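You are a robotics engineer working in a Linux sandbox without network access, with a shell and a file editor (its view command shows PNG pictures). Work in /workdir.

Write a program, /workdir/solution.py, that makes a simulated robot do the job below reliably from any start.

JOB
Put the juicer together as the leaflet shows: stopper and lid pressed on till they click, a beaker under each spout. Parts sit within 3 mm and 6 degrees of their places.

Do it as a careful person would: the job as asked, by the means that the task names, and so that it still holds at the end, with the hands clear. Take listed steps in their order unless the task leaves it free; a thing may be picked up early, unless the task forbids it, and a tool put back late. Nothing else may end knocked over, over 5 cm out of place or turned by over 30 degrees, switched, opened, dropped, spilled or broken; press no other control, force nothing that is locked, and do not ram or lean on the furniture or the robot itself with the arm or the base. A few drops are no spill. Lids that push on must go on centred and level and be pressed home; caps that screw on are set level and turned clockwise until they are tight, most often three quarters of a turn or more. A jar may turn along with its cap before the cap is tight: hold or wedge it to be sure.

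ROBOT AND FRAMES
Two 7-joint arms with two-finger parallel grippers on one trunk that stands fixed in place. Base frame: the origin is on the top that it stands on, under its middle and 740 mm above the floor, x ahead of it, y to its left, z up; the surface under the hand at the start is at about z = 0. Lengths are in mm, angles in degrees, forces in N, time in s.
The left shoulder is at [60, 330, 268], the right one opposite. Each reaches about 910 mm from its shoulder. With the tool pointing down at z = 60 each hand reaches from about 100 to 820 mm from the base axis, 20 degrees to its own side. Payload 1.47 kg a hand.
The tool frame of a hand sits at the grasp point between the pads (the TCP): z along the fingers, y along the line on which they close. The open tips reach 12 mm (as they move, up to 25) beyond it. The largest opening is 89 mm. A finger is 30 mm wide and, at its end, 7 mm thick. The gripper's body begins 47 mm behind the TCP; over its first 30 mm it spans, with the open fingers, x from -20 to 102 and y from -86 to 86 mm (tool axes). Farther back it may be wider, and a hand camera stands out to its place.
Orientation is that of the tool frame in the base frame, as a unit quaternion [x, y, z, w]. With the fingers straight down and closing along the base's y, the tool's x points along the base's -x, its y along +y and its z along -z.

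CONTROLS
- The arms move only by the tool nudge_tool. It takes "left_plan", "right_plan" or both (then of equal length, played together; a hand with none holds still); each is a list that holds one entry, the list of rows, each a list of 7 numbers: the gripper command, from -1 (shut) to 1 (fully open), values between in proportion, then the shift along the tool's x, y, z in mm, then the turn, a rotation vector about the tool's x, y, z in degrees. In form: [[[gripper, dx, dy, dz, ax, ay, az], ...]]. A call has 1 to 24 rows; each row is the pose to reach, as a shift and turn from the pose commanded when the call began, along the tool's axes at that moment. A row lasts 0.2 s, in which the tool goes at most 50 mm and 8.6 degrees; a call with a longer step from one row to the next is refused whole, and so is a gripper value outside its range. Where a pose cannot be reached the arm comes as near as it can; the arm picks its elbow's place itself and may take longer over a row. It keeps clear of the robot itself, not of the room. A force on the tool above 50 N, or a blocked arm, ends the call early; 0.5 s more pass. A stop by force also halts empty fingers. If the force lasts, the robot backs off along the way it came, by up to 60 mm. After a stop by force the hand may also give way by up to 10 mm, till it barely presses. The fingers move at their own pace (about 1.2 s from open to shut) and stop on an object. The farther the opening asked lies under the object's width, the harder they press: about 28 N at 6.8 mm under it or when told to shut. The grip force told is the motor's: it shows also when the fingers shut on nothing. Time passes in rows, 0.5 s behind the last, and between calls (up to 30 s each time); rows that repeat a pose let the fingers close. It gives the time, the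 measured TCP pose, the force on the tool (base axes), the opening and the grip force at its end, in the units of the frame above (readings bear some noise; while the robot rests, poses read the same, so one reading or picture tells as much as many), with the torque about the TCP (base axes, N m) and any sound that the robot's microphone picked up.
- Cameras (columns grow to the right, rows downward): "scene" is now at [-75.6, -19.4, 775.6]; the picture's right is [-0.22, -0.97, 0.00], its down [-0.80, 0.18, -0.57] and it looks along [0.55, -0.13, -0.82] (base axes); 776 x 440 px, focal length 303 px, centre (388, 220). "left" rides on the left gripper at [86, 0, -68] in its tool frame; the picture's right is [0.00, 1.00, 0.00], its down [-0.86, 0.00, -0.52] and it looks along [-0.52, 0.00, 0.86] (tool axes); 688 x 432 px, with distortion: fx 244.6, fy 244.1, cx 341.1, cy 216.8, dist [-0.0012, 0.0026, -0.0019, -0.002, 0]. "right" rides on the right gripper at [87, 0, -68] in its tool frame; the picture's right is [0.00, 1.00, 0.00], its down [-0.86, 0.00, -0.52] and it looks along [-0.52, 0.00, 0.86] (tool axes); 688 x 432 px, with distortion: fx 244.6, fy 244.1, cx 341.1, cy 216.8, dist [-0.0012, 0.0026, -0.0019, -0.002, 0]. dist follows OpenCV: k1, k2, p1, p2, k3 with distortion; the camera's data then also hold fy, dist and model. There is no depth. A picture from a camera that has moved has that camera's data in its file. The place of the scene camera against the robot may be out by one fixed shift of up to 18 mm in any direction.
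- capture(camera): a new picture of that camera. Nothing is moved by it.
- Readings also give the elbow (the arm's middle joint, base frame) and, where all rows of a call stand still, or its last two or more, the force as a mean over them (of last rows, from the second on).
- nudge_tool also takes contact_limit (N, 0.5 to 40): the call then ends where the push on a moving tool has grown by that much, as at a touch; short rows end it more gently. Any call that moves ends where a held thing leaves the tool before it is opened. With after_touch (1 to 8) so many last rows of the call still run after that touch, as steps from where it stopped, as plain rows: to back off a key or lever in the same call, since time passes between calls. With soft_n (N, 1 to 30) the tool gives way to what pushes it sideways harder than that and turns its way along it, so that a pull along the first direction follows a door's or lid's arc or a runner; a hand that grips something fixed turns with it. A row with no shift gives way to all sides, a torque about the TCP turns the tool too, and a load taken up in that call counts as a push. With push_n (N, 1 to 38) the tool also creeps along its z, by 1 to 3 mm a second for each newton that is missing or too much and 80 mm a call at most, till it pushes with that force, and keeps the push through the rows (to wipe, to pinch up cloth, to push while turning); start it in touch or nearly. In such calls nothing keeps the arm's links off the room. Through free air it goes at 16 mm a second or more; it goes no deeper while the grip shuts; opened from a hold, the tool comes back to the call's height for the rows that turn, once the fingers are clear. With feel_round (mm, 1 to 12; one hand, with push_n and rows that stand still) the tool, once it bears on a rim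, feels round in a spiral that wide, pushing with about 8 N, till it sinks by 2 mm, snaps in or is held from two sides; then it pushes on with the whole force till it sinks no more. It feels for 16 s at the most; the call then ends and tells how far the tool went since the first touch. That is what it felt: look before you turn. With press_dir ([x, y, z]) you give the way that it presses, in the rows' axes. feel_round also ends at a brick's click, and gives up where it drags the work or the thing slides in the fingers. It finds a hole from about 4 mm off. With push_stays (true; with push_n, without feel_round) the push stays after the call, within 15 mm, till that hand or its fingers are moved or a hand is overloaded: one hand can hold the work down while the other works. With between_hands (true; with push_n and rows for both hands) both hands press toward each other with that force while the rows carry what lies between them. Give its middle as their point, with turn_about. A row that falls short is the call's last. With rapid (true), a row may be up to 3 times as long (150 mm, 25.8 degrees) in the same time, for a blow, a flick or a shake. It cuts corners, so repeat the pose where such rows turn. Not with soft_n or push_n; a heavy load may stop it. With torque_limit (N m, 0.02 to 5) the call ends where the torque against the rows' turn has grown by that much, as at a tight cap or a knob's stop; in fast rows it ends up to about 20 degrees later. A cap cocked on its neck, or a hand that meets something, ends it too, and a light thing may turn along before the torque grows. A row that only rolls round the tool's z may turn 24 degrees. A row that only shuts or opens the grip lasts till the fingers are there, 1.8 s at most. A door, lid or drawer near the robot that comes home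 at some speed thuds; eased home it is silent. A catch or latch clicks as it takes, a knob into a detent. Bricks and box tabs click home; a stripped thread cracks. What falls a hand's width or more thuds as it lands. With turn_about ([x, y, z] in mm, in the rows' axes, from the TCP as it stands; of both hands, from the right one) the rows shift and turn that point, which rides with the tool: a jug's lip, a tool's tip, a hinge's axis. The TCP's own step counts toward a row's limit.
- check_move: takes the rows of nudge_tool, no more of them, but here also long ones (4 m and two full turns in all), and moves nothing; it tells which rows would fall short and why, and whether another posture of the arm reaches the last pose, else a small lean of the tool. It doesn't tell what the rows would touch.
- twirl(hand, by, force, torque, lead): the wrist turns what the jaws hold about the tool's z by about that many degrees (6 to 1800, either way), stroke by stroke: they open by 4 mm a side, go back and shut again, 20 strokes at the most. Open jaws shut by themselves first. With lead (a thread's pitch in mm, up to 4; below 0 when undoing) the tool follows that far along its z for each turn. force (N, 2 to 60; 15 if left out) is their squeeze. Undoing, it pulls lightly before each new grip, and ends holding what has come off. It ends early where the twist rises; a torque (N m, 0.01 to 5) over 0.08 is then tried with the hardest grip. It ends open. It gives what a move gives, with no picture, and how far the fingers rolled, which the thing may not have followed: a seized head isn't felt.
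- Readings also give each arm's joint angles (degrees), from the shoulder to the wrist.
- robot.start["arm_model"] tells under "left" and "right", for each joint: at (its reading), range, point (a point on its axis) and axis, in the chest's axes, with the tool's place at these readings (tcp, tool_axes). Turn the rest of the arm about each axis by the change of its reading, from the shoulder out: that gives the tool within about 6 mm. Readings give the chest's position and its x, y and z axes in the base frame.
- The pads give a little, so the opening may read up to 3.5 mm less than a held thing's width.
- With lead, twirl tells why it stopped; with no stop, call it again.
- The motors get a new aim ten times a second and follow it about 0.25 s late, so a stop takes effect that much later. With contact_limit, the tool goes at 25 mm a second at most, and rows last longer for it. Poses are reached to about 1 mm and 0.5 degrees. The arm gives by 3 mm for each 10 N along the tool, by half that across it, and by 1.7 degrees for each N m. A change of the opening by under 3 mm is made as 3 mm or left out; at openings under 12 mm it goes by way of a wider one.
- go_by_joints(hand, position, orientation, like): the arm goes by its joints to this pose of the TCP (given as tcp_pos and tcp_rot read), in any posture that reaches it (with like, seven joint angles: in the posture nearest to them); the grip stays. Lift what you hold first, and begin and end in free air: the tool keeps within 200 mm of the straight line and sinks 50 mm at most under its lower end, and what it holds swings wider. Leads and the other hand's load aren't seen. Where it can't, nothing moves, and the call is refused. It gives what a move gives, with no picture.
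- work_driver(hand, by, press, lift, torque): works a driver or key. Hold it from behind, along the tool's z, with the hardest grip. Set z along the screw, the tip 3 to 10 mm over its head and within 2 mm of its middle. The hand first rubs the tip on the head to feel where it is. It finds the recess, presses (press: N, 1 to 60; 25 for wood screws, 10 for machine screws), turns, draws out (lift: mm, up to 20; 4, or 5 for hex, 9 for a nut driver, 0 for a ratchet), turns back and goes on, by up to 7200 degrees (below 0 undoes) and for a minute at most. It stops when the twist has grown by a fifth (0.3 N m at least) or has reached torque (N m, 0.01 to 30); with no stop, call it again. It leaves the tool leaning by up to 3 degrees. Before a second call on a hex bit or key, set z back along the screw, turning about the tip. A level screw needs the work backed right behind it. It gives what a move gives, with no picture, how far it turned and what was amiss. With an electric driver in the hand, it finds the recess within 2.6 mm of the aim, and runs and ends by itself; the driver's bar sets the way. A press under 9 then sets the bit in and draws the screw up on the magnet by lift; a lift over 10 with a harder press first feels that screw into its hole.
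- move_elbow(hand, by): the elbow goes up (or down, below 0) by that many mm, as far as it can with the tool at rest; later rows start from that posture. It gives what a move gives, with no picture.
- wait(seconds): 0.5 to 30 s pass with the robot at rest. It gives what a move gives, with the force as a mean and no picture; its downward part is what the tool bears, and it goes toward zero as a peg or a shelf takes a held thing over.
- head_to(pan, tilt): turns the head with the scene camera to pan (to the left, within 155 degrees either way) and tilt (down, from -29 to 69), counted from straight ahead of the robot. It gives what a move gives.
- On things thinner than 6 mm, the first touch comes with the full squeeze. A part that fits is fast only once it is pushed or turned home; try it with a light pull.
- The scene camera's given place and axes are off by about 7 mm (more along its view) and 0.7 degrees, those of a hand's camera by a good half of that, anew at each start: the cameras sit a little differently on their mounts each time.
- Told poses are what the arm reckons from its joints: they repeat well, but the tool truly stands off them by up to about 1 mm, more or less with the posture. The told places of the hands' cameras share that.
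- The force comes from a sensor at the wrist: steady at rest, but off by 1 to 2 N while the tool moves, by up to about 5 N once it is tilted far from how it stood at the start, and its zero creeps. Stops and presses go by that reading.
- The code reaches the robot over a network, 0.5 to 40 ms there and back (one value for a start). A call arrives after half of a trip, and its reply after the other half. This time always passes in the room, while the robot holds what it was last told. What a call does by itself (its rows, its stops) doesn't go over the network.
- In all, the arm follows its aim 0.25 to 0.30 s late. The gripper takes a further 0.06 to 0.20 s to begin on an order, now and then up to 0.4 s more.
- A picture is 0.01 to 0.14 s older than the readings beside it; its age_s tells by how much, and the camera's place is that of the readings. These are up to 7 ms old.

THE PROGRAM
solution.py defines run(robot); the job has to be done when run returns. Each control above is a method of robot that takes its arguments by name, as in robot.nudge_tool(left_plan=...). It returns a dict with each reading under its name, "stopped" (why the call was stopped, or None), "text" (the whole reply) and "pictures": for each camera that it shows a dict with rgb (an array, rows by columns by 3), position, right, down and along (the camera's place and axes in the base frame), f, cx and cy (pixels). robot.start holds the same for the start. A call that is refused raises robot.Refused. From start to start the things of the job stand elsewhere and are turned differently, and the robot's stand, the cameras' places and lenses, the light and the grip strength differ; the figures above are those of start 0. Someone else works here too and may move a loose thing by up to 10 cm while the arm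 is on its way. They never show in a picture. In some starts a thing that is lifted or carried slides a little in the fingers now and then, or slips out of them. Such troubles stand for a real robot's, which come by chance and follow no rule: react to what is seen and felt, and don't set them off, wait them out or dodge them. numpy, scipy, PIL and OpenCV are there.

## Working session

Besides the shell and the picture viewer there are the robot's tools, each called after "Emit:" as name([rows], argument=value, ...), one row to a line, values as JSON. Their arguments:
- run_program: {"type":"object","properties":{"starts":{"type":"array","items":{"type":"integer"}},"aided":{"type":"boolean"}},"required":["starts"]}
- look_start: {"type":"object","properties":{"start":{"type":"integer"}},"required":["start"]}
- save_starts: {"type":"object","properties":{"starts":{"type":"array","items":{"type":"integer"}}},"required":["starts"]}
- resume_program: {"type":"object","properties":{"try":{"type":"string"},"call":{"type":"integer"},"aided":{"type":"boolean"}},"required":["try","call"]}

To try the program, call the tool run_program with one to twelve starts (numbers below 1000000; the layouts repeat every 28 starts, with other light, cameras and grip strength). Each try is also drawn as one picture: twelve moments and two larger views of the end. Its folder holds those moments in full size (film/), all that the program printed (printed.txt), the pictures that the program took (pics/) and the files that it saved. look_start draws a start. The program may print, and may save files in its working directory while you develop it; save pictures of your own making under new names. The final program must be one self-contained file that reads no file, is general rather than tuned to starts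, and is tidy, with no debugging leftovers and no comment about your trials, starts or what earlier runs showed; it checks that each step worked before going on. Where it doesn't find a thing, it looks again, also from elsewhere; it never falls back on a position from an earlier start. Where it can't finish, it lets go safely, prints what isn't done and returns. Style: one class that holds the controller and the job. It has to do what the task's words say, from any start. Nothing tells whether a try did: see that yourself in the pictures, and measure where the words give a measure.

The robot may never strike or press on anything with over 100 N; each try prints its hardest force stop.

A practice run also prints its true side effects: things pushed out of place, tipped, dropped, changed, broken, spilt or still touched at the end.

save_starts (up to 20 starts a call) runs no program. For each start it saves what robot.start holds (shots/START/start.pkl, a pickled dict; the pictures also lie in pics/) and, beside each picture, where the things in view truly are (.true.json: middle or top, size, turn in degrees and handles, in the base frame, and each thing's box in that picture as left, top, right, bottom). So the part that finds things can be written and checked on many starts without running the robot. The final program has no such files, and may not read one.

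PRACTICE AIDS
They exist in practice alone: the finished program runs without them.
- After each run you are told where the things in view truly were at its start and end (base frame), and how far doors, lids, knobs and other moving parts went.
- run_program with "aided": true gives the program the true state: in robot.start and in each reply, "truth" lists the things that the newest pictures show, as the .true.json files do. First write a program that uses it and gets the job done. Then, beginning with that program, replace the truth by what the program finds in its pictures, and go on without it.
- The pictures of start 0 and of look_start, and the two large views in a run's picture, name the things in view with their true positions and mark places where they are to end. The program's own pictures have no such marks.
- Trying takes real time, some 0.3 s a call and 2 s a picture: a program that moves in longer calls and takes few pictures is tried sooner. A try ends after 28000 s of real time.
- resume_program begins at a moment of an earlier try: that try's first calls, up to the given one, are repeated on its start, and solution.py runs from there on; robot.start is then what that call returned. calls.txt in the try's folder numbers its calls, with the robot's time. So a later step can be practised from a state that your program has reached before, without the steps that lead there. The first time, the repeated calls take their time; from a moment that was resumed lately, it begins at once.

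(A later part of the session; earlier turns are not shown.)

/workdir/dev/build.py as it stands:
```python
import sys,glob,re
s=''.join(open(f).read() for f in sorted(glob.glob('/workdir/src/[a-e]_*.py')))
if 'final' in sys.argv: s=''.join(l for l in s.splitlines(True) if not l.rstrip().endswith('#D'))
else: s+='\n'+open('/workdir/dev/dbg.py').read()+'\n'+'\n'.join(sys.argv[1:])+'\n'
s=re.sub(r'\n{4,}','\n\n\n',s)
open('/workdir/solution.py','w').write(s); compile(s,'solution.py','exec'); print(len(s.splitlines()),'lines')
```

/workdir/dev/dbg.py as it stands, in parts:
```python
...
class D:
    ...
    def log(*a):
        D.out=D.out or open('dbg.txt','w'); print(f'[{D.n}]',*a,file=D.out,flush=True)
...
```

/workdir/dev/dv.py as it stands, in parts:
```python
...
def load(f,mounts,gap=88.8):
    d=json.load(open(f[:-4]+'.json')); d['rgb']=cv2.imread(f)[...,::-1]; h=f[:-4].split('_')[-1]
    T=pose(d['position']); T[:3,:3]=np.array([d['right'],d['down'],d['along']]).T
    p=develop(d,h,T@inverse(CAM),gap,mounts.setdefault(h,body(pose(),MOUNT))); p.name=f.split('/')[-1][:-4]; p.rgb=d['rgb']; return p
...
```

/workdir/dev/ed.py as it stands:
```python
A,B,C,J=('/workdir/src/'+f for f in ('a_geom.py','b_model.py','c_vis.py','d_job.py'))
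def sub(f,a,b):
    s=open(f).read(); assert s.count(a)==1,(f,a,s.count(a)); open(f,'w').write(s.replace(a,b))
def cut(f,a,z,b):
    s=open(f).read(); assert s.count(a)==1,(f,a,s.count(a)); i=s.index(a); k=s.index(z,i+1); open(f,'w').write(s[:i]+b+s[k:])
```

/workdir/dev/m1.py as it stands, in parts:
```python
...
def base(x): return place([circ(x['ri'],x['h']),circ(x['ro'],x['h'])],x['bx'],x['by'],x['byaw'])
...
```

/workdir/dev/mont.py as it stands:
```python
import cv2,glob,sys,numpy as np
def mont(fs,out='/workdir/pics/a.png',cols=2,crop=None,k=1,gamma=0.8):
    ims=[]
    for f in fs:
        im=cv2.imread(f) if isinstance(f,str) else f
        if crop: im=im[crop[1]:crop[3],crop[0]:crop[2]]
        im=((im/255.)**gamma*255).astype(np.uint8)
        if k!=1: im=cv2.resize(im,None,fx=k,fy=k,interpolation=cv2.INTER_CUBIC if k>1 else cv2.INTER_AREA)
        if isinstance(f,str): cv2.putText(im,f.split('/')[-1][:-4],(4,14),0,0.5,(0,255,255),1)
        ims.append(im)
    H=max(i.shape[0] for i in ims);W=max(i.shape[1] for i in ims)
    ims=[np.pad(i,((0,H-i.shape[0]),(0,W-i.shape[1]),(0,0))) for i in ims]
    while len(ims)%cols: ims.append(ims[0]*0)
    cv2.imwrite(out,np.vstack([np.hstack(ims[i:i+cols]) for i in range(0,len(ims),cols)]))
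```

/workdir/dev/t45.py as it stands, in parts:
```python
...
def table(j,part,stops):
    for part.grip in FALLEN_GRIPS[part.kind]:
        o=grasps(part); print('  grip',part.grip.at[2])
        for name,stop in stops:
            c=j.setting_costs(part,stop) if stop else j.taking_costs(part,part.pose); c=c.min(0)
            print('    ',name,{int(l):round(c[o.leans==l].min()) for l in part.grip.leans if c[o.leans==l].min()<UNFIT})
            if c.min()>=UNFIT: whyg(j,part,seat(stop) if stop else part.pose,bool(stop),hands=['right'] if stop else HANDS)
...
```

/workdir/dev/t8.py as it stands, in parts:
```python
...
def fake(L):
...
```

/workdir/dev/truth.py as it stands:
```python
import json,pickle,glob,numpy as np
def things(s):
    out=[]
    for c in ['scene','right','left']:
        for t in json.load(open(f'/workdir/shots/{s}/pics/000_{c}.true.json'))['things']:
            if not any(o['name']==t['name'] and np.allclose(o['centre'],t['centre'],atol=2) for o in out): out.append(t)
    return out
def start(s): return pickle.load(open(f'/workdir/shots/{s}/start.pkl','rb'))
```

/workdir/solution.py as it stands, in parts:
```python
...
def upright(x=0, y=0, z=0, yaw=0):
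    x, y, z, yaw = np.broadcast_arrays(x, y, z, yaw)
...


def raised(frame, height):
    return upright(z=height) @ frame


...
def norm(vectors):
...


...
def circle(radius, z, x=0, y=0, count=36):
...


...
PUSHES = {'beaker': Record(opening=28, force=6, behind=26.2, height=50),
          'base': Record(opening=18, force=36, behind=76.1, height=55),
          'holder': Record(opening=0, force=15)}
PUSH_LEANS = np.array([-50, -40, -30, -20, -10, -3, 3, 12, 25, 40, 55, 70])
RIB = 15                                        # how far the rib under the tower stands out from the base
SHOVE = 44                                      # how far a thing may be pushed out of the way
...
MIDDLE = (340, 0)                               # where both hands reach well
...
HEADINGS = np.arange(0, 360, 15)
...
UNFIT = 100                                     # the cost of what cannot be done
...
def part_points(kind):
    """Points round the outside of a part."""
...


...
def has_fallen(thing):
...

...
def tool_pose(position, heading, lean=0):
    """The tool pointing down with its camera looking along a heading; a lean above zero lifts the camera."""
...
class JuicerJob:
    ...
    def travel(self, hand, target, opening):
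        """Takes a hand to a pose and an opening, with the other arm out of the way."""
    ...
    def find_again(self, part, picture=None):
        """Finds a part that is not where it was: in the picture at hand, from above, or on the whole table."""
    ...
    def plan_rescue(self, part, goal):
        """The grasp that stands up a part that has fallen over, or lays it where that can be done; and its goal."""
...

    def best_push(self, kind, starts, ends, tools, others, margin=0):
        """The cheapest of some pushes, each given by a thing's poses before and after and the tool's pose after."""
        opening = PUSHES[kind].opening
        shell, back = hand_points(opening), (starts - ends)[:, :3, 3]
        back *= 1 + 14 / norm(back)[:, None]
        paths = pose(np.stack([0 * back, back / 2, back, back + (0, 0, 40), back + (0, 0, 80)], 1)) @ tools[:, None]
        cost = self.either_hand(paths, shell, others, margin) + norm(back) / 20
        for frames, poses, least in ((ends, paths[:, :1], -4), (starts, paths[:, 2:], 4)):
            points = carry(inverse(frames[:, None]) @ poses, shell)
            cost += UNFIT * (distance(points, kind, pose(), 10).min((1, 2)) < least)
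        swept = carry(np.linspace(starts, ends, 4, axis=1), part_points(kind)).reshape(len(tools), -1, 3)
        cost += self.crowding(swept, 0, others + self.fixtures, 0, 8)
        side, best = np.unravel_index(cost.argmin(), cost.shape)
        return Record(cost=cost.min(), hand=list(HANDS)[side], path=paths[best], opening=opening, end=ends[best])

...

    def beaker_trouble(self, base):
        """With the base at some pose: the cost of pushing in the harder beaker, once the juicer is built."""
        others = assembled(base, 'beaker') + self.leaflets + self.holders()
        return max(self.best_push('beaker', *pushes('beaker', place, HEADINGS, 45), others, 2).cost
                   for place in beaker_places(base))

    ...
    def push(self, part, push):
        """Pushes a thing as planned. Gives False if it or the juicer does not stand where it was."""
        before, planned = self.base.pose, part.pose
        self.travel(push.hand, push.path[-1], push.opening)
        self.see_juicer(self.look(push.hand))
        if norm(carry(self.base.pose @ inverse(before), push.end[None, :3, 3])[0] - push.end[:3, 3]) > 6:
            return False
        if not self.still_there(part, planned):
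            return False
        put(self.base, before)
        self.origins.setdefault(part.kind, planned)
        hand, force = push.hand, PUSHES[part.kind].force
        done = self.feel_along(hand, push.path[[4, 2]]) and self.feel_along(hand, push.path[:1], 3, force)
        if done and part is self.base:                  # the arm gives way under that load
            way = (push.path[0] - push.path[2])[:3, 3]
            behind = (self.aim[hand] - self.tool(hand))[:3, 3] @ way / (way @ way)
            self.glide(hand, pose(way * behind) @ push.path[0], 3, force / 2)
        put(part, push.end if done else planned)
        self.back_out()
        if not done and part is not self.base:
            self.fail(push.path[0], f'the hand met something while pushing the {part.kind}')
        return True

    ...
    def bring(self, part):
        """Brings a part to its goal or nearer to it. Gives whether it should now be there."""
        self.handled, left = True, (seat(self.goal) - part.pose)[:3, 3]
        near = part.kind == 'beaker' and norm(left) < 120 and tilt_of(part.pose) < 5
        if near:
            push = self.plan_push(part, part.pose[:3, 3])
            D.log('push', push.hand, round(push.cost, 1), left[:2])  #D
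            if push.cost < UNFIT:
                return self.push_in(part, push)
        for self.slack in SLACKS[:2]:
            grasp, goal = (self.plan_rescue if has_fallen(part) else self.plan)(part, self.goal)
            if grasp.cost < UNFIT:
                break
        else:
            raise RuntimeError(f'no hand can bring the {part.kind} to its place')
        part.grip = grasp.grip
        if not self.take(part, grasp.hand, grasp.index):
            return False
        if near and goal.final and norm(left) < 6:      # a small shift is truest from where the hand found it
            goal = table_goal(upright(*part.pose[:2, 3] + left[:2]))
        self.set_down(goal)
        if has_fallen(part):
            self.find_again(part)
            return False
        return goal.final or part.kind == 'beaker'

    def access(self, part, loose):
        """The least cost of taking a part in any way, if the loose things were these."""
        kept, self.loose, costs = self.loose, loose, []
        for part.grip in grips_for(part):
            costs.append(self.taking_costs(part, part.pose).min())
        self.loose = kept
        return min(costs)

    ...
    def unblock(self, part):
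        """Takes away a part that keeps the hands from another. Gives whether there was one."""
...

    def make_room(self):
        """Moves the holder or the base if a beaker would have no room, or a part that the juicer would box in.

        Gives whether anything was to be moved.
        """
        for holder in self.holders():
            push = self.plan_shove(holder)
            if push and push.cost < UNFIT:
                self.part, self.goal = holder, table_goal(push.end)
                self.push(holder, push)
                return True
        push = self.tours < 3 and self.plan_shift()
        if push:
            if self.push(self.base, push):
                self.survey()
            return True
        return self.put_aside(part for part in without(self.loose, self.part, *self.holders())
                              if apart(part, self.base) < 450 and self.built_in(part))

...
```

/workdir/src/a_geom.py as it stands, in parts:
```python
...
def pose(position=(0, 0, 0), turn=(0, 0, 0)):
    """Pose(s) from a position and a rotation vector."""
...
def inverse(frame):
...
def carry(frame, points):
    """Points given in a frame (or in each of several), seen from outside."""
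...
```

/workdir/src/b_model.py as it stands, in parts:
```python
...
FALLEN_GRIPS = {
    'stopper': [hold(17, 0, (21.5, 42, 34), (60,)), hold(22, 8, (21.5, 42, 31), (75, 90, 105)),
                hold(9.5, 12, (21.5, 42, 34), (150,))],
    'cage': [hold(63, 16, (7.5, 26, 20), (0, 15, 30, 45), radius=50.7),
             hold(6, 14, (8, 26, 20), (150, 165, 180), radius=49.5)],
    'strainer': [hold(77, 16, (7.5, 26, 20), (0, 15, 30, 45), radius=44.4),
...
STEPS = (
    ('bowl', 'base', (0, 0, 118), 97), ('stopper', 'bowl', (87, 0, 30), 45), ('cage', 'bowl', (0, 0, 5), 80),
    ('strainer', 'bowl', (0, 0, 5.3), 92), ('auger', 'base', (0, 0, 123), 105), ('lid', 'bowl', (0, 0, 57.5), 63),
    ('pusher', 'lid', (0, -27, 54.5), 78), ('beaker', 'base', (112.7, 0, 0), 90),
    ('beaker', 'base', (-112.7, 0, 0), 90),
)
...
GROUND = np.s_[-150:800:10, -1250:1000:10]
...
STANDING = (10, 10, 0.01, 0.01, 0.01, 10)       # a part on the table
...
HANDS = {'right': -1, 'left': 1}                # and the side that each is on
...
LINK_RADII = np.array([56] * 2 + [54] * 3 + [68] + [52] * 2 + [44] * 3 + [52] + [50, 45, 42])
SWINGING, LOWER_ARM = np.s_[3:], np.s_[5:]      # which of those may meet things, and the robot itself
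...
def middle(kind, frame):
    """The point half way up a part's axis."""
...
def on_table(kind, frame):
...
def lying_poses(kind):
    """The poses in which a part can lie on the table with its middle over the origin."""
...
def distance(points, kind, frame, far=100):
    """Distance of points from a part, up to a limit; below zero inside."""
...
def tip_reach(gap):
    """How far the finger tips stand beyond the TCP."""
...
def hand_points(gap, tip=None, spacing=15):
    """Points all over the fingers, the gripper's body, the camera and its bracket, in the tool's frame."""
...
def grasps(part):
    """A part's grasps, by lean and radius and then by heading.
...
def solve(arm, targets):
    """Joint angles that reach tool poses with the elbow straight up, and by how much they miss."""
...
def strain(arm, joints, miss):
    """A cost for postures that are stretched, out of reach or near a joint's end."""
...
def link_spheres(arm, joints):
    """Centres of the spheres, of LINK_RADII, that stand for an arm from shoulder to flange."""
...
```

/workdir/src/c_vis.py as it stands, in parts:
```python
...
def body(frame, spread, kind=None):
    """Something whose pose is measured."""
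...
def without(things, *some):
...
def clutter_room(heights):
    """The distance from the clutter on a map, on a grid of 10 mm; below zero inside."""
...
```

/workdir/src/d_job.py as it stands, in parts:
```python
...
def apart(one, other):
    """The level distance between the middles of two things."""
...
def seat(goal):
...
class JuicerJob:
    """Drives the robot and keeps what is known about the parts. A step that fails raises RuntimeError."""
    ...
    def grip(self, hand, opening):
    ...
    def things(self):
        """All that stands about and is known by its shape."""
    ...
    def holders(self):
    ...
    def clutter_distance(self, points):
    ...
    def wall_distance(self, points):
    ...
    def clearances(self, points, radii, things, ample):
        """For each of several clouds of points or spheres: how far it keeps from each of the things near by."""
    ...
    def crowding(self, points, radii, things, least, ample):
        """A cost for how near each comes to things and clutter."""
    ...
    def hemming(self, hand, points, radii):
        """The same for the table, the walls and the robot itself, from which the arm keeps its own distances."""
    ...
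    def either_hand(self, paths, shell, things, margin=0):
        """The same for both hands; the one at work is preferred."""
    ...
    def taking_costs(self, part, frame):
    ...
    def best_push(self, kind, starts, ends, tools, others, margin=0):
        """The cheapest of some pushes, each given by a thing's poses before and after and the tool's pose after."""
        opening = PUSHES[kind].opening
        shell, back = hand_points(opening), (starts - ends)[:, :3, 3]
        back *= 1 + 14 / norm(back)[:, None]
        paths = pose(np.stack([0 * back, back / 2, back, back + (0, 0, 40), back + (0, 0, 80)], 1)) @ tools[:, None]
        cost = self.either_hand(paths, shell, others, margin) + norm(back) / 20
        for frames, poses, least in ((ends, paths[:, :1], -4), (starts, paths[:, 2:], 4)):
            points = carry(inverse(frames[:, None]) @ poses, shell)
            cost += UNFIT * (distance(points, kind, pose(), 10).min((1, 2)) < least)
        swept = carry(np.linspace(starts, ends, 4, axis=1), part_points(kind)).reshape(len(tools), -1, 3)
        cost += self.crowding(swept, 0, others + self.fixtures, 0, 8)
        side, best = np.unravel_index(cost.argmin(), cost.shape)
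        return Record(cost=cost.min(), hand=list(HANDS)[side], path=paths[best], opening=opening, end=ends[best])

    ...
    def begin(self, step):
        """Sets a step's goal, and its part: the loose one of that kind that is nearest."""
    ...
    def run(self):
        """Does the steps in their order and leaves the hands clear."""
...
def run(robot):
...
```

```bash
cd /workdir/dev; sed -n 137,142p ../runs/029_start275/dbg.txt | cut -c1-220; cat > t71.py <<'E'
from dv import *
import dv, truth as TR
np.set_printoptions(precision=0,legacy='1.25')
class D: log=staticmethod(lambda *a: None)
dv.D=D
class R: pass
def state(run,n,m):
    P,L=pickle.load(open(f'/workdir/runs/{run}/log.pkl','rb')); e=[p for p in P if p['n']<=n][-1]
    r=R(); r.start=TR.start(int(run.split('start')[1])%28); j=JuicerJob(r)
    T=[body(f,STANDING,k) for k,f in e['things']]
    j.base=[t for t in T if t.kind=='base'][0]; j.leaflets=[t for t in T if t.kind=='leaflet']
    for t in without(T,j.base,*j.leaflets):
        if on_table(t.kind,t.pose): j.loose.append(t)
        else: j.placed[next(s for s in STEPS if s[0]==t.kind)]=t; j.base.riders.append(t)
    j.heights,w=pickle.load(open(f'/workdir/runs/{run}/map{m}.pkl','rb'))[:2]; j.walls=list(np.ravel(w)); j.room=clutter_room(j.heights)
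    return j
if __name__=='__main__':
    j=state('029_start275',370,2); part=j.begin(STEPS[4]); print(middle('auger',part.pose),part.pose[:3,2]*100)
    i0=(np.array([100,240])-[GROUND[0].start,GROUND[1].start])//10
    print('     ',*[f'{y:3d}' for y in range(240,500,10)])
    for a in range(24): print(f'{100+10*a:4d} ',*[f'{h:3.0f}' for h in j.heights[i0[0]+a,i0[1]:i0[1]+26]])
    for j.slack in (0,3.5):
      for part.grip in FALLEN_GRIPS['auger']:
        c=j.taking_costs(part,part.pose); o=grasps(part)
        for s,h in enumerate(HANDS):
            arm=j.arms[h]; shell=hand_points(part.grip.come,tip_reach(part.grip.width))
            for i in np.argsort(c[s])[:3]:
                t=(part.pose@o.tools[i])[None]; q,miss=solve(arm,t); sp=link_spheres(arm,q); pts=carry(t,shell); th=without(j.things(),part)
                print(j.slack,part.grip.at[2],h,round(c[s,i]),'z',t[0,:3,2]*100,'strain',strain(arm,q,miss),'link',j.crowding(sp[:,SWINGING],LINK_RADII[SWINGING],th,6,30),j.hemming(h,sp[:,LOWER_ARM],LINK_RADII[LOWER_ARM]),'hand',j.crowding(pts,0,th,1,12),j.hemming(h,pts,0))
E
OMP_NUM_THREADS=1 python3 t71.py
```

```text
[259] carry auger 3.7 turn 15 [-0.  0. 37.] [-0.  0. 37.]
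[261] STOPPED go_by_joints stopped (left hand): the held thing left the tool; the commanded pose is now the measured one [271.7 202.7 275.5]
[261] heard thud
[261] LANDED left [  17.4  252.7 -154.5    0.     0.2  131.9] [ 38.3 -26.9   8.3 134.8 -14.5  95.4 -38.3] [  70.9  -28.3    0.   120.6  -18.5   63.8 -141.2]
[261] TROUBLE the left arm did not get there: stopped (left hand): the held thing left the tool; the commanded pose is now the measured one
[269] recognise auger 0.01@[267.7 215.8  49. ]t0 0.33@[195.5 348.2  49. ]t0 0.18@[52.4 58.5 49. ]t0 0.67@[181.6 363.3  32.1]t121 0.67@[181.7 363.3  32.1]t121 0.00@[260.4 -54.6 172. ]t0
[181. 364.  32.] [-45.  73. -52.]
      240 250 260 270 280 290 300 310 320 330 340 350 360 370 380 390 400 410 420 430 440 450 460 470 480 490
 100    0   0   0   0   0   0   0   0   0   0   0   0   0   0   0   0   0   0   0   0   0   0   0   0   0   0
 110    0   0   0   0   0   0   0   0   0   0   0   0   0   0   0   0   0   0   0   0   0   0   0   0   0   0
 120    0   0   0   0   0   0   0   0   0   0   0   0   0   0   0   0   0   0   0   0   0   0   0   0   0   0
 130    0   0   0   0   0   0   0   0   0   0   0   0   0   0   0   0   0   0   0   0   0   0   0   0   0   0
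 140    0   0   0   0   0   0   0   0   0   0   0   0   0   0   0   0   0   0   0   0   0   0   0   0   0   0
 150    0   0   0   0   0   0   0   0   0   0   0   0   0   0   0   0   0   0   0   0   0   0   0   0   0   0
 160    0   0   0   0   0   0   0   0   0   0   0   0   0   0   0   0   0   0   0   0   0   0   0   0   0   0
 170    0   0   0   0   0   0   0   0   0   0   0   0   0   0   0   0   0   0   0   0   0   0   0   0   0   0
 180    0   0   0   0   0   0   0   0   0   0   0   0   0   0   0   0   0   0   0   0   0   0   0   0   0   0
 190    0   0   0   0   0   0   0   0   0   0   0   0   0   0   0   0   0   0   0   0   0   0   0   0   0   0
 200    0   0   0   0   0   0   0   0   0   0   0   0   0   0   0   0   0   0   0   0   0   0   0   0   0   0
 210    0   0   0   0   0   0   0   0   0   0   0   0   0   0   0   0   0   0   0   0   0   0   0   0   0   0
 220    0   0   0   0   0   0   0   0   0   0   0   0   0   0   0   0   0   0   0   0   0   0   0   0   0   0
 230    0   0   0   0   0   0   0   0   0   0   0   0   0   0   0   0   0   0   0   0   0   0   0   0   0   0
 240    0   0   0   0   0   0   0   0   0   0   0   0   0   0   0   0   0   0   0   0   0   0   0   0   0   0
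 250    0   0   0   0   0   0   0   0   0   0   0   0   0 110  50   0   0   0   0   0   0   0   0   0   0   0
 260    0   0   0   0   0   0   0   0   0   0   0   0  70 130  90   0   0   0   0   0   0 100 100   0   0   0
 270    0   0   0   0   0   0   0   0   0   0   0   0  90 110  90  50   0   0   0   0   0 100 100  70   0   0
 280    0   0   0   0   0   0   0   0   0   0   0   0 100 120 100  60   0   0   0   0 100 110 100  80   0   0
 290    0   0   0   0   0   0   0   0   0   0   0   0 110 130 120  80   0   0   0   0 140 150 130  80   0   0
 300    0   0   0   0   0   0   0   0   0   0   0   0 100 120 110  80   0   0   0   0 160 140 150  80   0   0
 310    0   0   0   0   0   0   0   0   0   0   0   0 100 110 100  60   0   0   0   0   0 130 110  80   0   0
 320    0   0   0   0   0   0   0   0   0   0   0   0 100 110  90   0   0   0   0   0   0 120 100   0   0   0
 330    0   0   0   0   0   0   0   0   0   0   0   0   0 110   0   0   0   0   0   0   0   0 100   0   0   0
0 88 right 305 z [-46. -41.  78.] strain [102.] link [898.] [587.] hand [252.] [871.]
0 88 right 305 z [ 93. -35.   7.] strain [102.] link [522.] [371.] hand [0.] [401.]
0 88 right 305 z [-65. -24.  72.] strain [103.] link [954.] [521.] hand [253.] [871.]
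0 88 left 217 z [ 18. -97. -16.] strain [0.] link [0.] [115.] hand [8.] [392.]
0 88 left 236 z [  4. -56. -83.] strain [2.] link [0.] [4.] hand [0.] [126.]
0 88 left 237 z [  4. -56. -83.] strain [2.] link [0.] [4.] hand [1.] [126.]
0 45 right 213 z [ 29.  88. -37.] strain [0.] link [0.] [113.] hand [0.] [306.]
0 45 right 213 z [ 29.  88. -37.] strain [0.] link [0.] [113.] hand [0.] [236.]
0 45 right 234 z [ 32.  79. -52.] strain [1.] link [0.] [132.] hand [0.] [260.]
0 45 left 212 z [43. 90. -7.] strain [0.] link [0.] [110.] hand [3.] [227.]
0 45 left 212 z [43. 90. -7.] strain [0.] link [0.] [110.] hand [3.] [227.]
0 45 left 213 z [11. 99. -7.] strain [0.] link [0.] [111.] hand [9.] [190.]
3.5 88 right 305 z [-46. -41.  78.] strain [102.] link [898.] [587.] hand [252.] [871.]
3.5 88 right 305 z [ 93. -35.   7.] strain [102.] link [522.] [371.] hand [0.] [401.]
3.5 88 right 305 z [-65. -24.  72.] strain [103.] link [954.] [521.] hand [253.] [871.]
3.5 88 left 213 z [ 18. -97. -16.] strain [0.] link [0.] [115.] hand [8.] [392.]
3.5 88 left 233 z [  4. -56. -83.] strain [2.] link [0.] [4.] hand [0.] [126.]
3.5 88 left 234 z [  4. -56. -83.] strain [2.] link [0.] [4.] hand [1.] [126.]
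3.5 45 right 228 z [ 32.  79. -52.] strain [1.] link [0.] [132.] hand [0.] [260.]
3.5 45 right 228 z [ 32.  79. -52.] strain [1.] link [0.] [132.] hand [0.] [420.]
3.5 45 right 237 z [-29.  12. -95.] strain [1.] link [0.] [143.] hand [253.] [212.]
3.5 45 left 227 z [ 51.  82. -26.] strain [1.] link [0.] [129.] hand [0.] [250.]
3.5 45 left 227 z [ 51.  82. -26.] strain [1.] link [0.] [129.] hand [0.] [250.]
3.5 45 left 253 z [ -7. -81. -58.] strain [0.] link [5.] [0.] hand [25.] [134.]
```

```bash
cd /workdir && cp solution.py dev/solution_029.py && PYTHONPATH=dev python3 - <<'E'
from ed import *
sub(B,"""          'holder': Record(opening=0, force=15)}
""","""          'holder': Record(opening=0, force=15)}
RAKING = Record(opening=0, force=8)             # any part that lies where no hand can take it
""")
sub(J,"def best_push(self, kind, starts, ends, tools, others, margin=0):","def best_push(self, kind, starts, ends, tools, others, margin=0, how=None):")
sub(J,"""        opening = PUSHES[kind].opening
        shell, back = hand_points(opening), (starts - ends)[:, :3, 3]
""","""        how = how or PUSHES[kind]
        shell, back = hand_points(how.opening), (starts - ends)[:, :3, 3]
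""")
sub(J,"""        swept = carry(np.linspace(starts, ends, 4, axis=1), part_points(kind)).reshape(len(tools), -1, 3)
""","""        swept = carry(np.linspace(starts, ends, 4, axis=1)[:, 1:], part_points(kind)).reshape(len(tools), -1, 3)
""")
sub(J,"path=paths[best], opening=opening, end=ends[best])","path=paths[best], how=how, end=ends[best])")
sub(J,"self.travel(push.hand, push.path[-1], push.opening)","self.travel(push.hand, push.path[-1], push.how.opening)")
sub(J,"hand, force = push.hand, PUSHES[part.kind].force","hand, force = push.hand, push.how.force")
sub(J,"""    def beaker_trouble(self, base):
""","""    def plan_rake(self, part):
        \"\"\"The way to push a part with the shut fingers to where it can be taken, or toward that; None if none.\"\"\"
        centre, points = middle(part.kind, part.pose), carry(part.pose, part_points(part.kind))
        heading, lean = (table.ravel() for table in np.meshgrid(HEADINGS[::2], np.arange(-60, 61, 15)))
        tips = tool_pose((0, 0, 0), heading, lean) @ upright(z=-tip_reach(0))
        tips = raised(tips, np.maximum(min(centre[2], 25) - 5, 5 + abs(lean) / 4))
        starts, options = np.tile(part.pose, (len(tips), 1, 1)), []
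        for way, length in product(circle(1, 0, count=18), (40, 80)):
            tools = upright(*(centre + way * (length - 14 - ((centre - points) @ way).max()))[:2]) @ tips
            push = self.best_push(part.kind, starts, pose(way * length) @ starts, tools, without(self.things(), part),
                                  how=RAKING)
            if push.cost < UNFIT:
                outward = norm((centre + way * length)[:2] - MIDDLE) - norm(centre[:2] - MIDDLE)
                options.append((push.cost + outward / 3 + min(self.access(part, self.loose, push.end), UNFIT), push))
        D.log('rake', part.kind, [(round(c), round(p.cost), p.hand, (p.end - part.pose)[:2, 3]) for c, p in options])  #D
        return min(options, key=lambda option: option[0], default=(np.inf, None))[1]

    def beaker_trouble(self, base):
""")
sub(J,"""    def access(self, part, loose):
        \"\"\"The least cost of taking a part in any way, if the loose things were these.\"\"\"
""","""    def access(self, part, loose, frame=None):
        \"\"\"The least cost of taking a part in any way, if the loose things were these and it had that pose.\"\"\"
""")
sub(J,"costs.append(self.taking_costs(part, part.pose).min())","costs.append(self.taking_costs(part, part.pose if frame is None else frame).min())")
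sub(J,"""        else:
            raise RuntimeError(f'no hand can bring the {part.kind} to its place')
""","""        else:
            if self.goal.final and (self.unblock(part) or self.rake(part)):
                return False
            raise RuntimeError(f'no hand can bring the {part.kind} to its place')
""")
sub(J,"""    def make_room(self):
""","""    def rake(self, part):
        \"\"\"Pushes a part out of a corner in which the hands cannot deal with it. Gives whether there was a way.\"\"\"
        cornered = has_fallen(part) or (on_table(part.kind, part.pose) and self.access(part, self.loose) >= UNFIT)
        push = cornered and self.plan_rake(part)
        if push and self.push(part, push):
            self.find_again(part)
        return bool(push)

    def make_room(self):
""")
E
python3 dev/build.py "MAXFAIL=12"; cd dev; cat > t72.py <<'E'
from t71 import *
D.log=staticmethod(lambda *a: print('   ',*a) if a[0]=='rake' else None)
j=state('029_start275',370,2); part=j.begin(STEPS[4]); j.slack=2; t=time.time()
for _ in range(3):
    p=j.plan_rake(part); print(p and (p.hand,p.cost,p.path[0][:3,3],p.path[0][:3,2]*100,middle('auger',p.end)),time.time()-t)
    if not p: break
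    part.pose=p.end; a=j.access(part,j.loose); print('access',a)
    if a<100: print(j.plan_rescue(part,j.goal)[0].cost); break
E
OMP_NUM_THREADS=1 python3 t72.py
```

```text
2237 lines
    rake auger [(161, 50, 'left', array([ 7., 39.])), (133, 20, 'right', array([-7., 39.])), (94, 43, 'right', array([-14.,  79.])), (132, 18, 'right', array([-20.,  35.])), (166, 40, 'right', array([-40.,  69.])), (144, 56, 'left', array([ 31., -26.]))]
('right', 43.20211081119632, array([190., 350.,  32.]), array([-43.,  75., -50.]), array([167., 443.,  32.])) 7.44589900970459
access 24.43574065984211
34.47149245014344
```

```bash
cd /workdir/dev; cat > t73.py <<'E'
import t8; from t8 import *
rng=np.random.default_rng(int(sys.argv[1])); tot=blocked=solved=0; t0=time.time()
while time.time()-t0<500:
    L=int(rng.integers(28)); j=fake(L); kind=rng.choice(['auger','auger','pusher','strainer','cage','beaker','stopper'])
    for st in STEPS:
        part=j.begin(st)
        if st[0]==kind: break
        part.pose=seat(j.goal); j.loose=without(j.loose,part); j.placed[st]=part; j.base.riders.append(part)
    home=part.pose[:2,3].copy(); j.slack=2
    for _ in range(6):
        at=home+(j.base.pose[:2,3]-home)*rng.uniform(0,1)**2+rng.normal(0,90,2); rests=list(lying_poses(kind))
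        part.pose=upright(*at,0,rng.uniform(0,360))@rests[rng.integers(len(rests))]
        pts=carry(part.pose,part_points(kind))
        if at[0]<0 or j.clutter_distance(pts).min()<1 or j.wall_distance(pts).min()<0 or any(distance(pts,t.kind,t.pose).min()<0 for t in without(j.things(),part)+j.fixtures): continue
        tot+=1
        if j.access(part,j.loose)<UNFIT: continue
        others=[o for o in without(j.loose,part,*j.holders()) if apart(o,part)<250]
        if any(j.access(part,without(j.loose,o))<UNFIT for o in others): print(L,kind,at,'unblock',flush=True); continue
        blocked+=1; out=[]
        for n in range(3):
            p=j.plan_rake(part)
            if not p: out.append('NONE'); break
            out.append(f'{p.hand[0]}{p.cost:.0f}{(p.end-part.pose)[:2,3]}'); part.pose=p.end
            if j.access(part,j.loose)<UNFIT: solved+=1; out.append('ok'); break
        print(L,kind,at,'base',j.base.pose[:2,3],*out,flush=True)
print(tot,blocked,solved)
E
(OMP_NUM_THREADS=1 python3 t73.py 1 > /tmp/a1.txt 2>&1 &  OMP_NUM_THREADS=1 python3 t73.py 2 > /tmp/a2.txt 2>&1; wait); cat /tmp/a1.txt /tmp/a2.txt | grep -v unblock; cat /tmp/a[12].txt | grep -c unblock
```

```text
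20 auger [246.  61.] base [334. -24.] r6[61. 51.] ok
6 beaker [265. 266.] base [224. 133.] l11[ 61. -51.] ok
9 stopper [ 220. -330.] base [ 200. -163.] r12[75. 27.] ok
9 stopper [ 128. -442.] base [ 200. -163.] r12[80.  0.] ok
16 beaker [384. -56.] base [ 425. -160.] r5[31. 26.] ok
12 stopper [381.  98.] base [358.  -0.] NONE
25 cage [129.  62.] base [331.  45.] r6[14. 79.] ok
5 stopper [333. -20.] base [244.  65.] r10[ -7. -39.] ok
27 stopper [ 670. -180.] base [ 562. -250.] NONE
5 pusher [170. 155.] base [244.  65.] NONE
5 pusher [333. 148.] base [244.  65.] r9[ 40. -69.] ok
24 stopper [ 518. -106.] base [ 347. -238.] NONE
24 stopper [ 321. -331.] base [ 347. -238.] NONE
3 stopper [ 332. -251.] base [ 264. -173.] r40[31. 26.] ok
24 stopper [ 257. -256.] base [ 347. -238.] NONE
2 stopper [ 144. -274.] base [ 188. -147.] NONE
13 pusher [109. 214.] base [ 400. -135.] l17[80.  0.] ok
13 pusher [ 39. 224.] base [ 400. -135.] l22[-40.   0.] ok
13 stopper [ 292. -149.] base [ 400. -135.] l21[-40.  69.] ok
13 stopper [ 392. -228.] base [ 400. -135.] NONE
15 stopper [687.  -7.] base [ 221. -107.] r30[40.  0.] NONE
1 stopper [ 375. -350.] base [ 416. -255.] NONE
25 auger [172. 425.] base [331.  45.] l13[ 61. -51.] ok
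25 auger [145. 423.] base [331.  45.] l12[ 75. -27.] ok
404 24 14
23 auger [164.  27.] base [221. -75.] r4[-38. -14.] r11[-38. -14.] r30[ -7. -39.]
13 stopper [ 160. -270.] base [ 400. -135.] r11[ 31. -26.] ok
10 stopper [109.  27.] base [230.  86.] l18[-7. 39.] NONE
25 auger [133. 452.] base [331.  45.] l10[ 75. -27.] ok
4 stopper [ 283. -232.] base [ 337. -325.] r20[40. 69.] ok
10 stopper [335.  35.] base [230.  86.] r16[ 14. -79.] ok
10 stopper [247.  -9.] base [230.  86.] r18[-80.   0.] l15[ 61. -51.] ok
17 auger [184. 278.] base [ 292. -313.] NONE
6 pusher [78. 52.] base [224. 133.] r27[ 7. 39.] l32[  7. -39.] r16[-31.  26.]
20 auger [ 276. -125.] base [334. -24.] r16[ 40. -69.] ok
15 beaker [ 343. -105.] base [ 221. -107.] r7[14. 79.] ok
9 stopper [ 181. -316.] base [ 200. -163.] r12[ 7. 39.] NONE
9 stopper [ 184. -301.] base [ 200. -163.] r16[-7. 39.] NONE
9 stopper [105. -90.] base [ 200. -163.] NONE
14 stopper [ 404. -283.] base [ 290. -287.] NONE
18 cage [603.  21.] base [400.  50.] r22[-75.  27.] ok
4 stopper [ 249. -366.] base [ 337. -325.] NONE
25 stopper [433.  85.] base [331.  45.] r15[ 40. -69.] ok
18 cage [399. 356.] base [400.  50.] NONE
24 pusher [ 216. -312.] base [ 347. -238.] NONE
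1 stopper [ 354. -333.] base [ 416. -255.] r20[-40.  69.] r31[-7. 39.] l13[14. 79.] ok
1 stopper [ 280. -324.] base [ 416. -255.] r13[ 14. -79.] ok
16 stopper [ 557. -109.] base [ 425. -160.] r11[-38.  14.] NONE
16 stopper [509. -71.] base [ 425. -160.] r23[ 20. -35.] r31[-38.  14.] NONE
24 auger [ 232. -222.] base [ 347. -238.] r5[ -7. -39.] l16[-14. -79.] ok
8 auger [162. 266.] base [242. 138.] l9[-20. -35.] l18[-31. -26.] NONE
21 stopper [ 347. -316.] base [ 246. -256.] r15[40. 69.] ok
21 stopper [ 152. -221.] base [ 246. -256.] NONE
3 pusher [ 164. -145.] base [ 264. -173.] r7[ -7. -39.] r10[ -7. -39.] NONE
261 29 13
11
```

```bash
cd /workdir/dev; cat > t74.py <<'E'
import t8; from t8 import *
def setup(L,kind):
    j=fake(L)
    for st in STEPS:
        part=j.begin(st)
        if st[0]==kind: break
        part.pose=seat(j.goal); j.loose=without(j.loose,part); j.placed[st]=part; j.base.riders.append(part)
    j.slack=2; return j,part
if __name__=='__main__':
  rng=np.random.default_rng(int(sys.argv[1])); tot=0; t0=time.time(); cases=[]
  while time.time()-t0<300:
    L=int(rng.integers(28)); kind=str(rng.choice(['auger','auger','pusher','strainer','cage','beaker','stopper'])); j,part=setup(L,kind); home=part.pose[:2,3].copy()
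    for _ in range(6):
        at=home+(j.base.pose[:2,3]-home)*rng.uniform(0,1)**2+rng.normal(0,90,2); rests=list(lying_poses(kind))
        part.pose=upright(*at,0,rng.uniform(0,360))@rests[rng.integers(len(rests))]
        pts=carry(part.pose,part_points(kind))
        if at[0]<0 or j.clutter_distance(pts).min()<1 or j.wall_distance(pts).min()<0 or any(distance(pts,t.kind,t.pose).min()<0 for t in without(j.things(),part)+j.fixtures): continue
        tot+=1
        if j.access(part,j.loose)<UNFIT: continue
        others=[o for o in without(j.loose,part,*j.holders()) if apart(o,part)<250]
        if not any(j.access(part,without(j.loose,o))<UNFIT for o in others): cases.append((L,kind,part.pose))
  pickle.dump(cases,open(f'/tmp/cases{sys.argv[1]}.pkl','wb')); print(tot,len(cases))
E
(OMP_NUM_THREADS=1 python3 t74.py 1 &  OMP_NUM_THREADS=1 python3 t74.py 2; wait)
cat > t75.py <<'E'
from t74 import *
cases=pickle.load(open('/tmp/cases1.pkl','rb'))+pickle.load(open('/tmp/cases2.pkl','rb'))
ims=[]
for n,(L,kind,f) in enumerate(cases):
    j,part=setup(L,kind); part.pose=f; c=middle(kind,f)
    im=np.full((220,220,3),255,np.uint8); g=np.mgrid[-110:110,-110:110].transpose(1,2,0)*-2.0+c[:2]
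    for z,col in ((170,(225,225,180)),(130,(200,200,150)),(60,(170,170,170)),(12,(110,110,110))):
        P=np.dstack([g,np.full((220,220),z)]); m=(j.clutter_distance(P)<=1)|(j.wall_distance(P)<0)
        for t in without(j.things(),part)+j.fixtures: m|=distance(P,t.kind,t.pose)<0
        im[m]=col
    im[distance(np.dstack([g,np.full((220,220),c[2])]),kind,f)<0]=(0,0,255)
    cv2.putText(im,f'{n} L{L} {kind} {c[:2]}',(2,12),0,0.4,(0,90,0),1); im[0]=0; im[:,0]=0; ims.append(im)
ims+=[0*ims[0]]*(-len(ims)%8); cv2.imwrite('/workdir/pics/cases.png',np.vstack([np.hstack(ims[i:i+8]) for i in range(0,len(ims),8)]))
E
OMP_NUM_THREADS=1 python3 t75.py
```

```text
379 32
387 22
```

View /workdir/pics/cases.png

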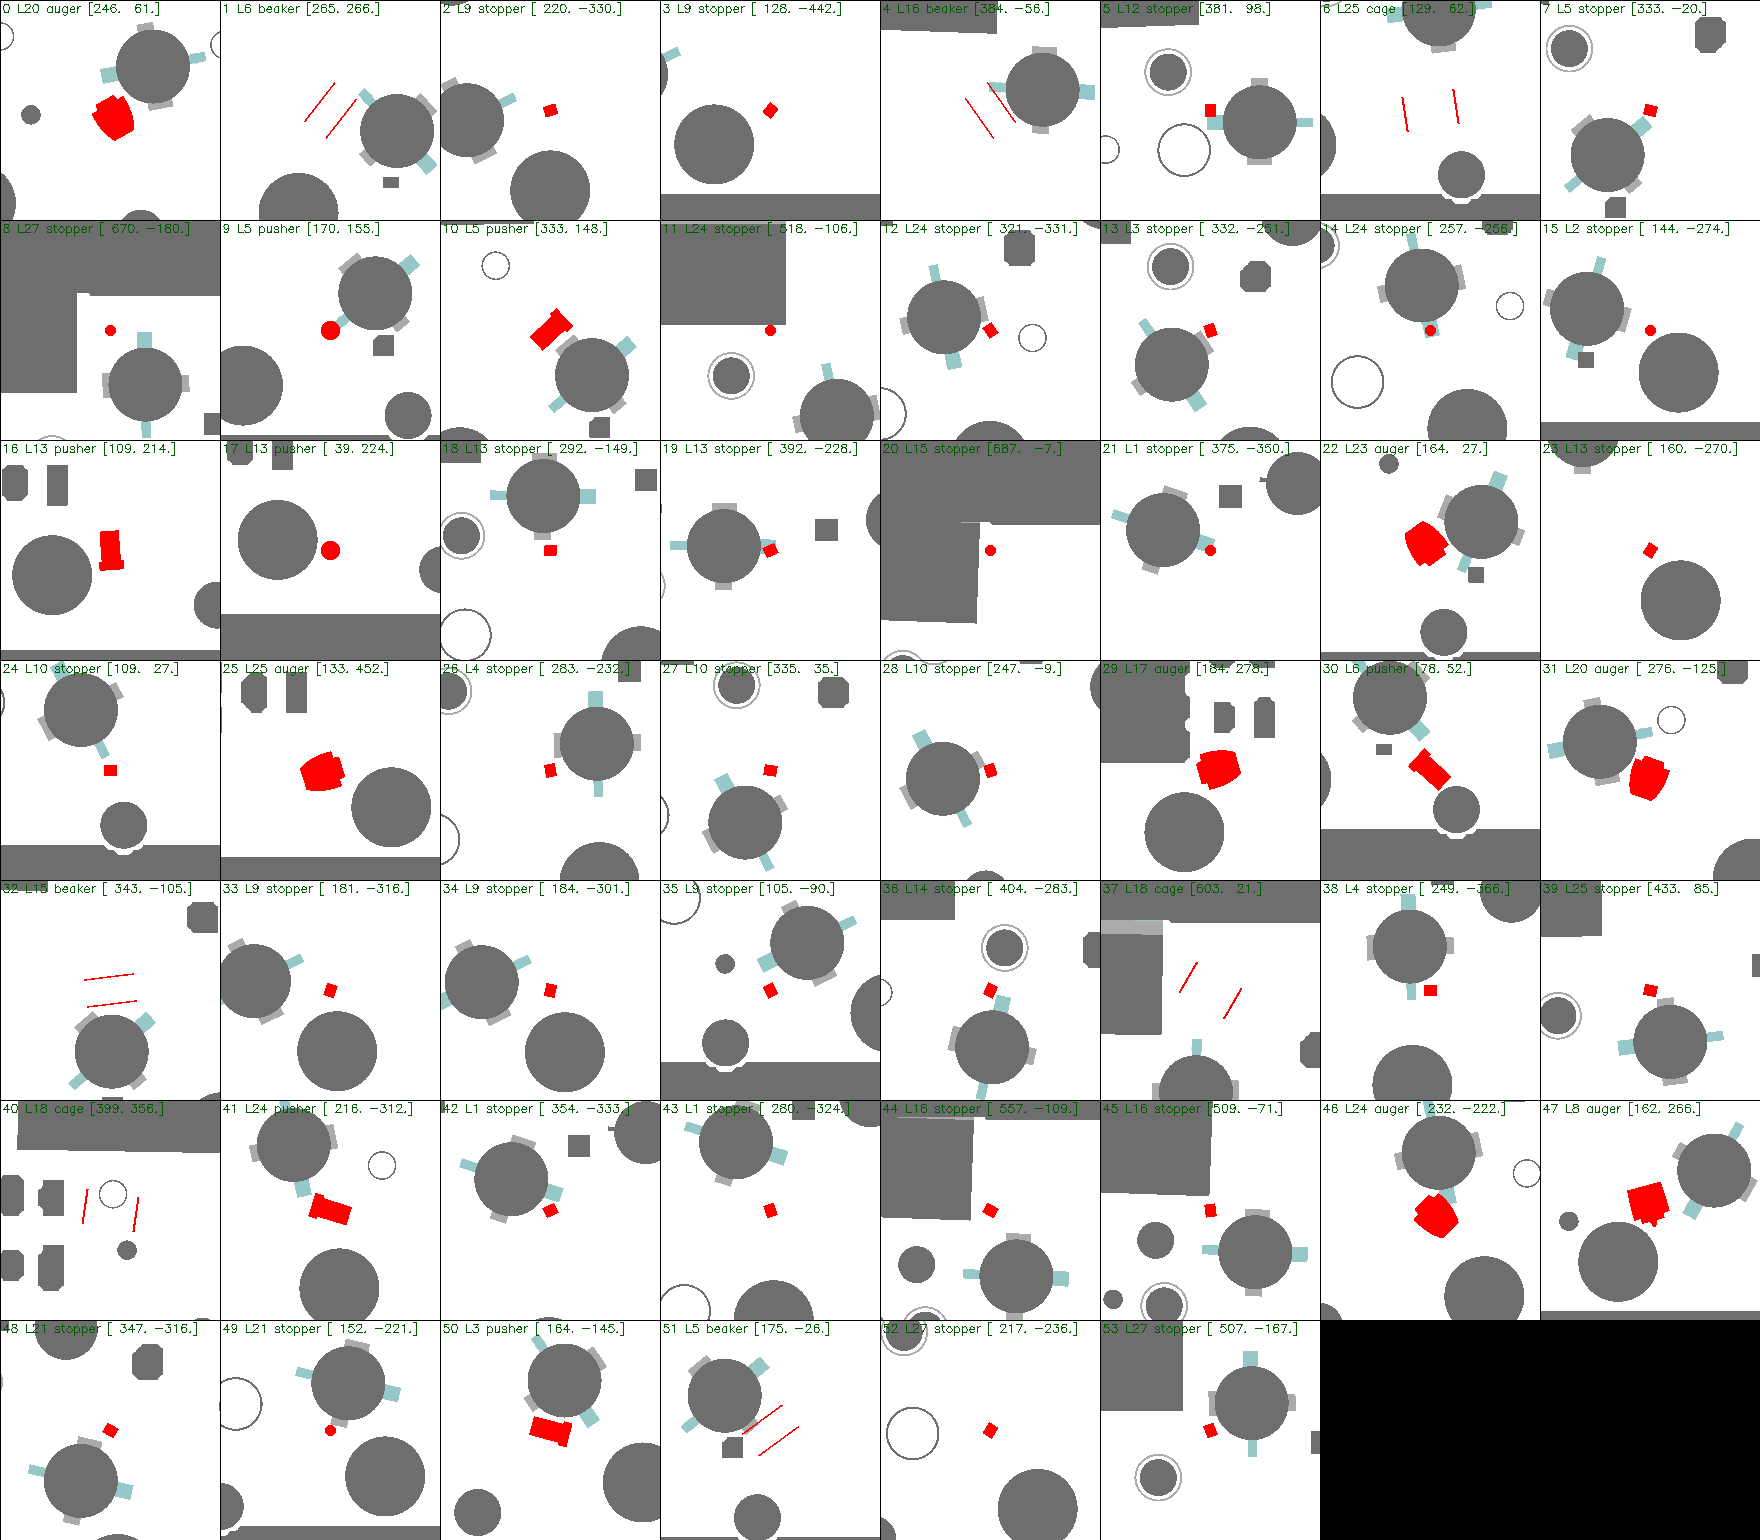

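```bash
cd /workdir && PYTHONPATH=dev python3 - <<'E'
from ed import *
sub(J,"""        paths = pose(np.stack([0 * back, back / 2, back, back + (0, 0, 40), back + (0, 0, 80)], 1)) @ tools[:, None]
""","""        out = -tools[:, :3, 2] if how is RAKING else np.array([0, 0, 1])
        paths = pose(np.stack([0 * back, back / 2, back, back + 40 * out, back + 80 * out], 1)) @ tools[:, None]
""")
sub(J,"np.meshgrid(HEADINGS[::2], np.arange(-60, 61, 15)))","np.meshgrid(HEADINGS, np.arange(-60, 76, 15)))")
sub(J,"product(circle(1, 0, count=18), (40, 80))","product(circle(1, 0, count=18), (30, 70))")
E
cd dev; cat > t76.py <<'E'
from t74 import *
cases=pickle.load(open('/tmp/cases1.pkl','rb'))+pickle.load(open('/tmp/cases2.pkl','rb'))
for n in map(int,sys.argv[1:]):
    L,kind,f=cases[n]; j,part=setup(L,kind); part.pose=f; out=[]; t=time.time()
    for _ in range(4):
        p=j.plan_rake(part)
        if not p: out.append('NONE'); break
        out.append(f'{p.hand[0]}{p.cost:.0f}{(p.end-part.pose)[:2,3]}'); part.pose=p.end
        if j.access(part,j.loose)<UNFIT: out.append('ok'); break
    print(n,L,kind,*out,f'{time.time()-t:.0f}s',flush=True)
E
(OMP_NUM_THREADS=1 timeout 560 python3 t76.py 5 8 9 11 12 14 15 19 20 21 22 24 > /tmp/a1.txt 2>&1 &  OMP_NUM_THREADS=1 timeout 560 python3 t76.py 29 30 33 34 35 36 38 41 44 45 47 49 50 53 > /tmp/a2.txt 2>&1; wait); cat /tmp/a1.txt /tmp/a2.txt
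```

```text
5 12 stopper NONE 15s
8 27 stopper NONE 7s
9 5 pusher r28[-30.   0.] ok 9s
11 24 stopper NONE 15s
12 24 stopper NONE 9s
14 24 stopper NONE 7s
15 2 stopper NONE 5s
19 13 stopper NONE 11s
20 15 stopper l31[-70.   0.] ok 11s
21 1 stopper NONE 9s
22 23 auger r3[-28. -10.] r6[-28. -10.] r23[-23. -19.] r37[ -5. -30.] 48s
24 10 stopper l15[23. 19.] NONE 20s
29 17 auger r33[23. 19.] NONE 15s
30 6 pusher r16[-23.  19.] ok 13s
33 9 stopper r20[35. 61.] NONE 13s
34 9 stopper r13[ 5. 30.] NONE 12s
35 9 stopper NONE 7s
36 14 stopper l21[-23. -19.] NONE 23s
38 4 stopper r17[-15.  26.] NONE 14s
41 24 pusher r24[15. 26.] l11[ 15. -26.] l29[ 23. -19.] NONE 35s
44 16 stopper r12[-28.  10.] r25[-15.  26.] r12[  5. -30.] NONE 59s
45 16 stopper r15[ -5. -30.] NONE 29s
47 8 auger l9[ -5. -30.] l13[-23. -19.] ok 17s
49 21 stopper NONE 7s
50 3 pusher r8[ -5. -30.] l16[ -5. -30.] l13[  5. -30.] NONE 34s
53 27 stopper l18[23. 19.] NONE 33s
```

```bash
cd /workdir/dev; cat > t77.py <<'E'
from t74 import *
cases=pickle.load(open('/tmp/cases1.pkl','rb'))+pickle.load(open('/tmp/cases2.pkl','rb'))
for n in map(int,sys.argv[1:]):
    L,kind,f=cases[n]; j,part=setup(L,kind); part.pose=f; rows=[]
    def bp(kind,starts,ends,tools,others,margin=0,how=None):
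        shell, back = hand_points(how.opening), (starts - ends)[:, :3, 3]; way=-back[0]
        back *= 1 + 14 / norm(back)[:, None]; out = -tools[:, :3, 2]
        paths = pose(np.stack([0 * back, back / 2, back, back + 40 * out, back + 80 * out], 1)) @ tools[:, None]
        pts=carry(paths,shell).reshape(len(tools),-1,3)
        room=np.min([r for r in j.clearances(pts,0,others,30)]+[np.full(len(tools),30)],0); tab=pts[...,2].min(1)
        e=[distance(carry(inverse(fr[:, None]) @ po, shell), kind, pose(), 10).min((1, 2)) for fr,po in ((ends, paths[:, :1]), (starts, paths[:, 2:]))]
        sw=j.crowding(carry(np.linspace(starts, ends, 4, axis=1)[:1, 1:], part_points(kind)).reshape(1, -1, 3),0,others+j.fixtures,0,8)[0]
        c=j.either_hand(paths,shell,others).min(0)
        ok=(tab>2)&(e[0]>-4)&(e[1]>4); i=np.argmax(np.where(ok,room,-99))
        rows.append((room[i],way[:2],round(sw),round(c[i]),round(c[ok].min(initial=999)),tools[i,:3,2]*100,ok.sum()))
        return Record(cost=999)
    j.best_push=bp; j.plan_rake(part); print(n,kind,'from base',(inverse(j.base.pose)@np.r_[middle(kind,f),1])[:2])
    for r in sorted(rows,key=lambda r:-r[0]+1000*(r[2]>=100))[:4]: print('   ',*r)
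E
OMP_NUM_THREADS=1 python3 t77.py 21 19 14 12 5
```

```text
21 stopper from base [-103.    9.]
    17.630212783813477 [-54.  45.] 0 215 104 [ 61.  61. -50.] 132
    17.33035659790039 [-23.  19.] 0 217 104 [ 43.  75. -50.] 132
    17.029380798339844 [ 66. -24.] 0 214 103 [ 22.  84. -50.] 132
    16.453039169311523 [ 28. -10.] 0 217 103 [ 43.  75. -50.] 132
19 stopper from base [-93.   7.]
    10.9589262008667 [30. -0.] 4 217 103 [ 22.  84. -50.] 164
    9.046073913574219 [ 66. -24.] 0 214 103 [ 43.  75. -50.] 162
    8.819549560546875 [ 28. -10.] 0 217 103 [ 22.  84. -50.] 162
    3.8760337829589844 [-30.  -0.] 2 215 103 [-75.  43. -50.] 164
14 stopper from base [-92.   1.]
    10.1160249710083 [ 12. -69.] 0 365 104 [ 84.  22. -50.] 132
    9.882965087890625 [  5. -30.] 0 264 105 [ 84.  22. -50.] 132
    9.731224060058594 [-12.  69.] 0 364 105 [ 84.  22. -50.] 132
    9.614669799804688 [-5. 30.] 0 374 104 [ 84.  22. -50.] 132
12 stopper from base [-45. -85.]
    2.97808837890625 [ 23. -19.] 4 385 105 [ 87.  -0. -50.] 163
    -1.1598491668701172 [ 66. -24.] 7 212 103 [ 43.  25. -87.] 164
    -1.2413368225097656 [ 54. -45.] 1 212 103 [ 61.  35. -71.] 163
    -1.2830581665039062 [-66.  24.] 0 123 103 [-13.  48. -87.] 164
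5 stopper from base [-98.  24.]
    -1.6416587829589844 [-28. -10.] 4 107 100 [-71.   0. -71.] 160
    -1.7896499633789062 [30. -0.] 0 351 100 [ -0. -50. -87.] 144
    -1.8200874328613281 [ 23. -19.] 6 459 100 [ -0. -50. -87.] 162
    -1.8895835876464844 [-30.  -0.] 6 213 100 [-68. -18. -71.] 144
```

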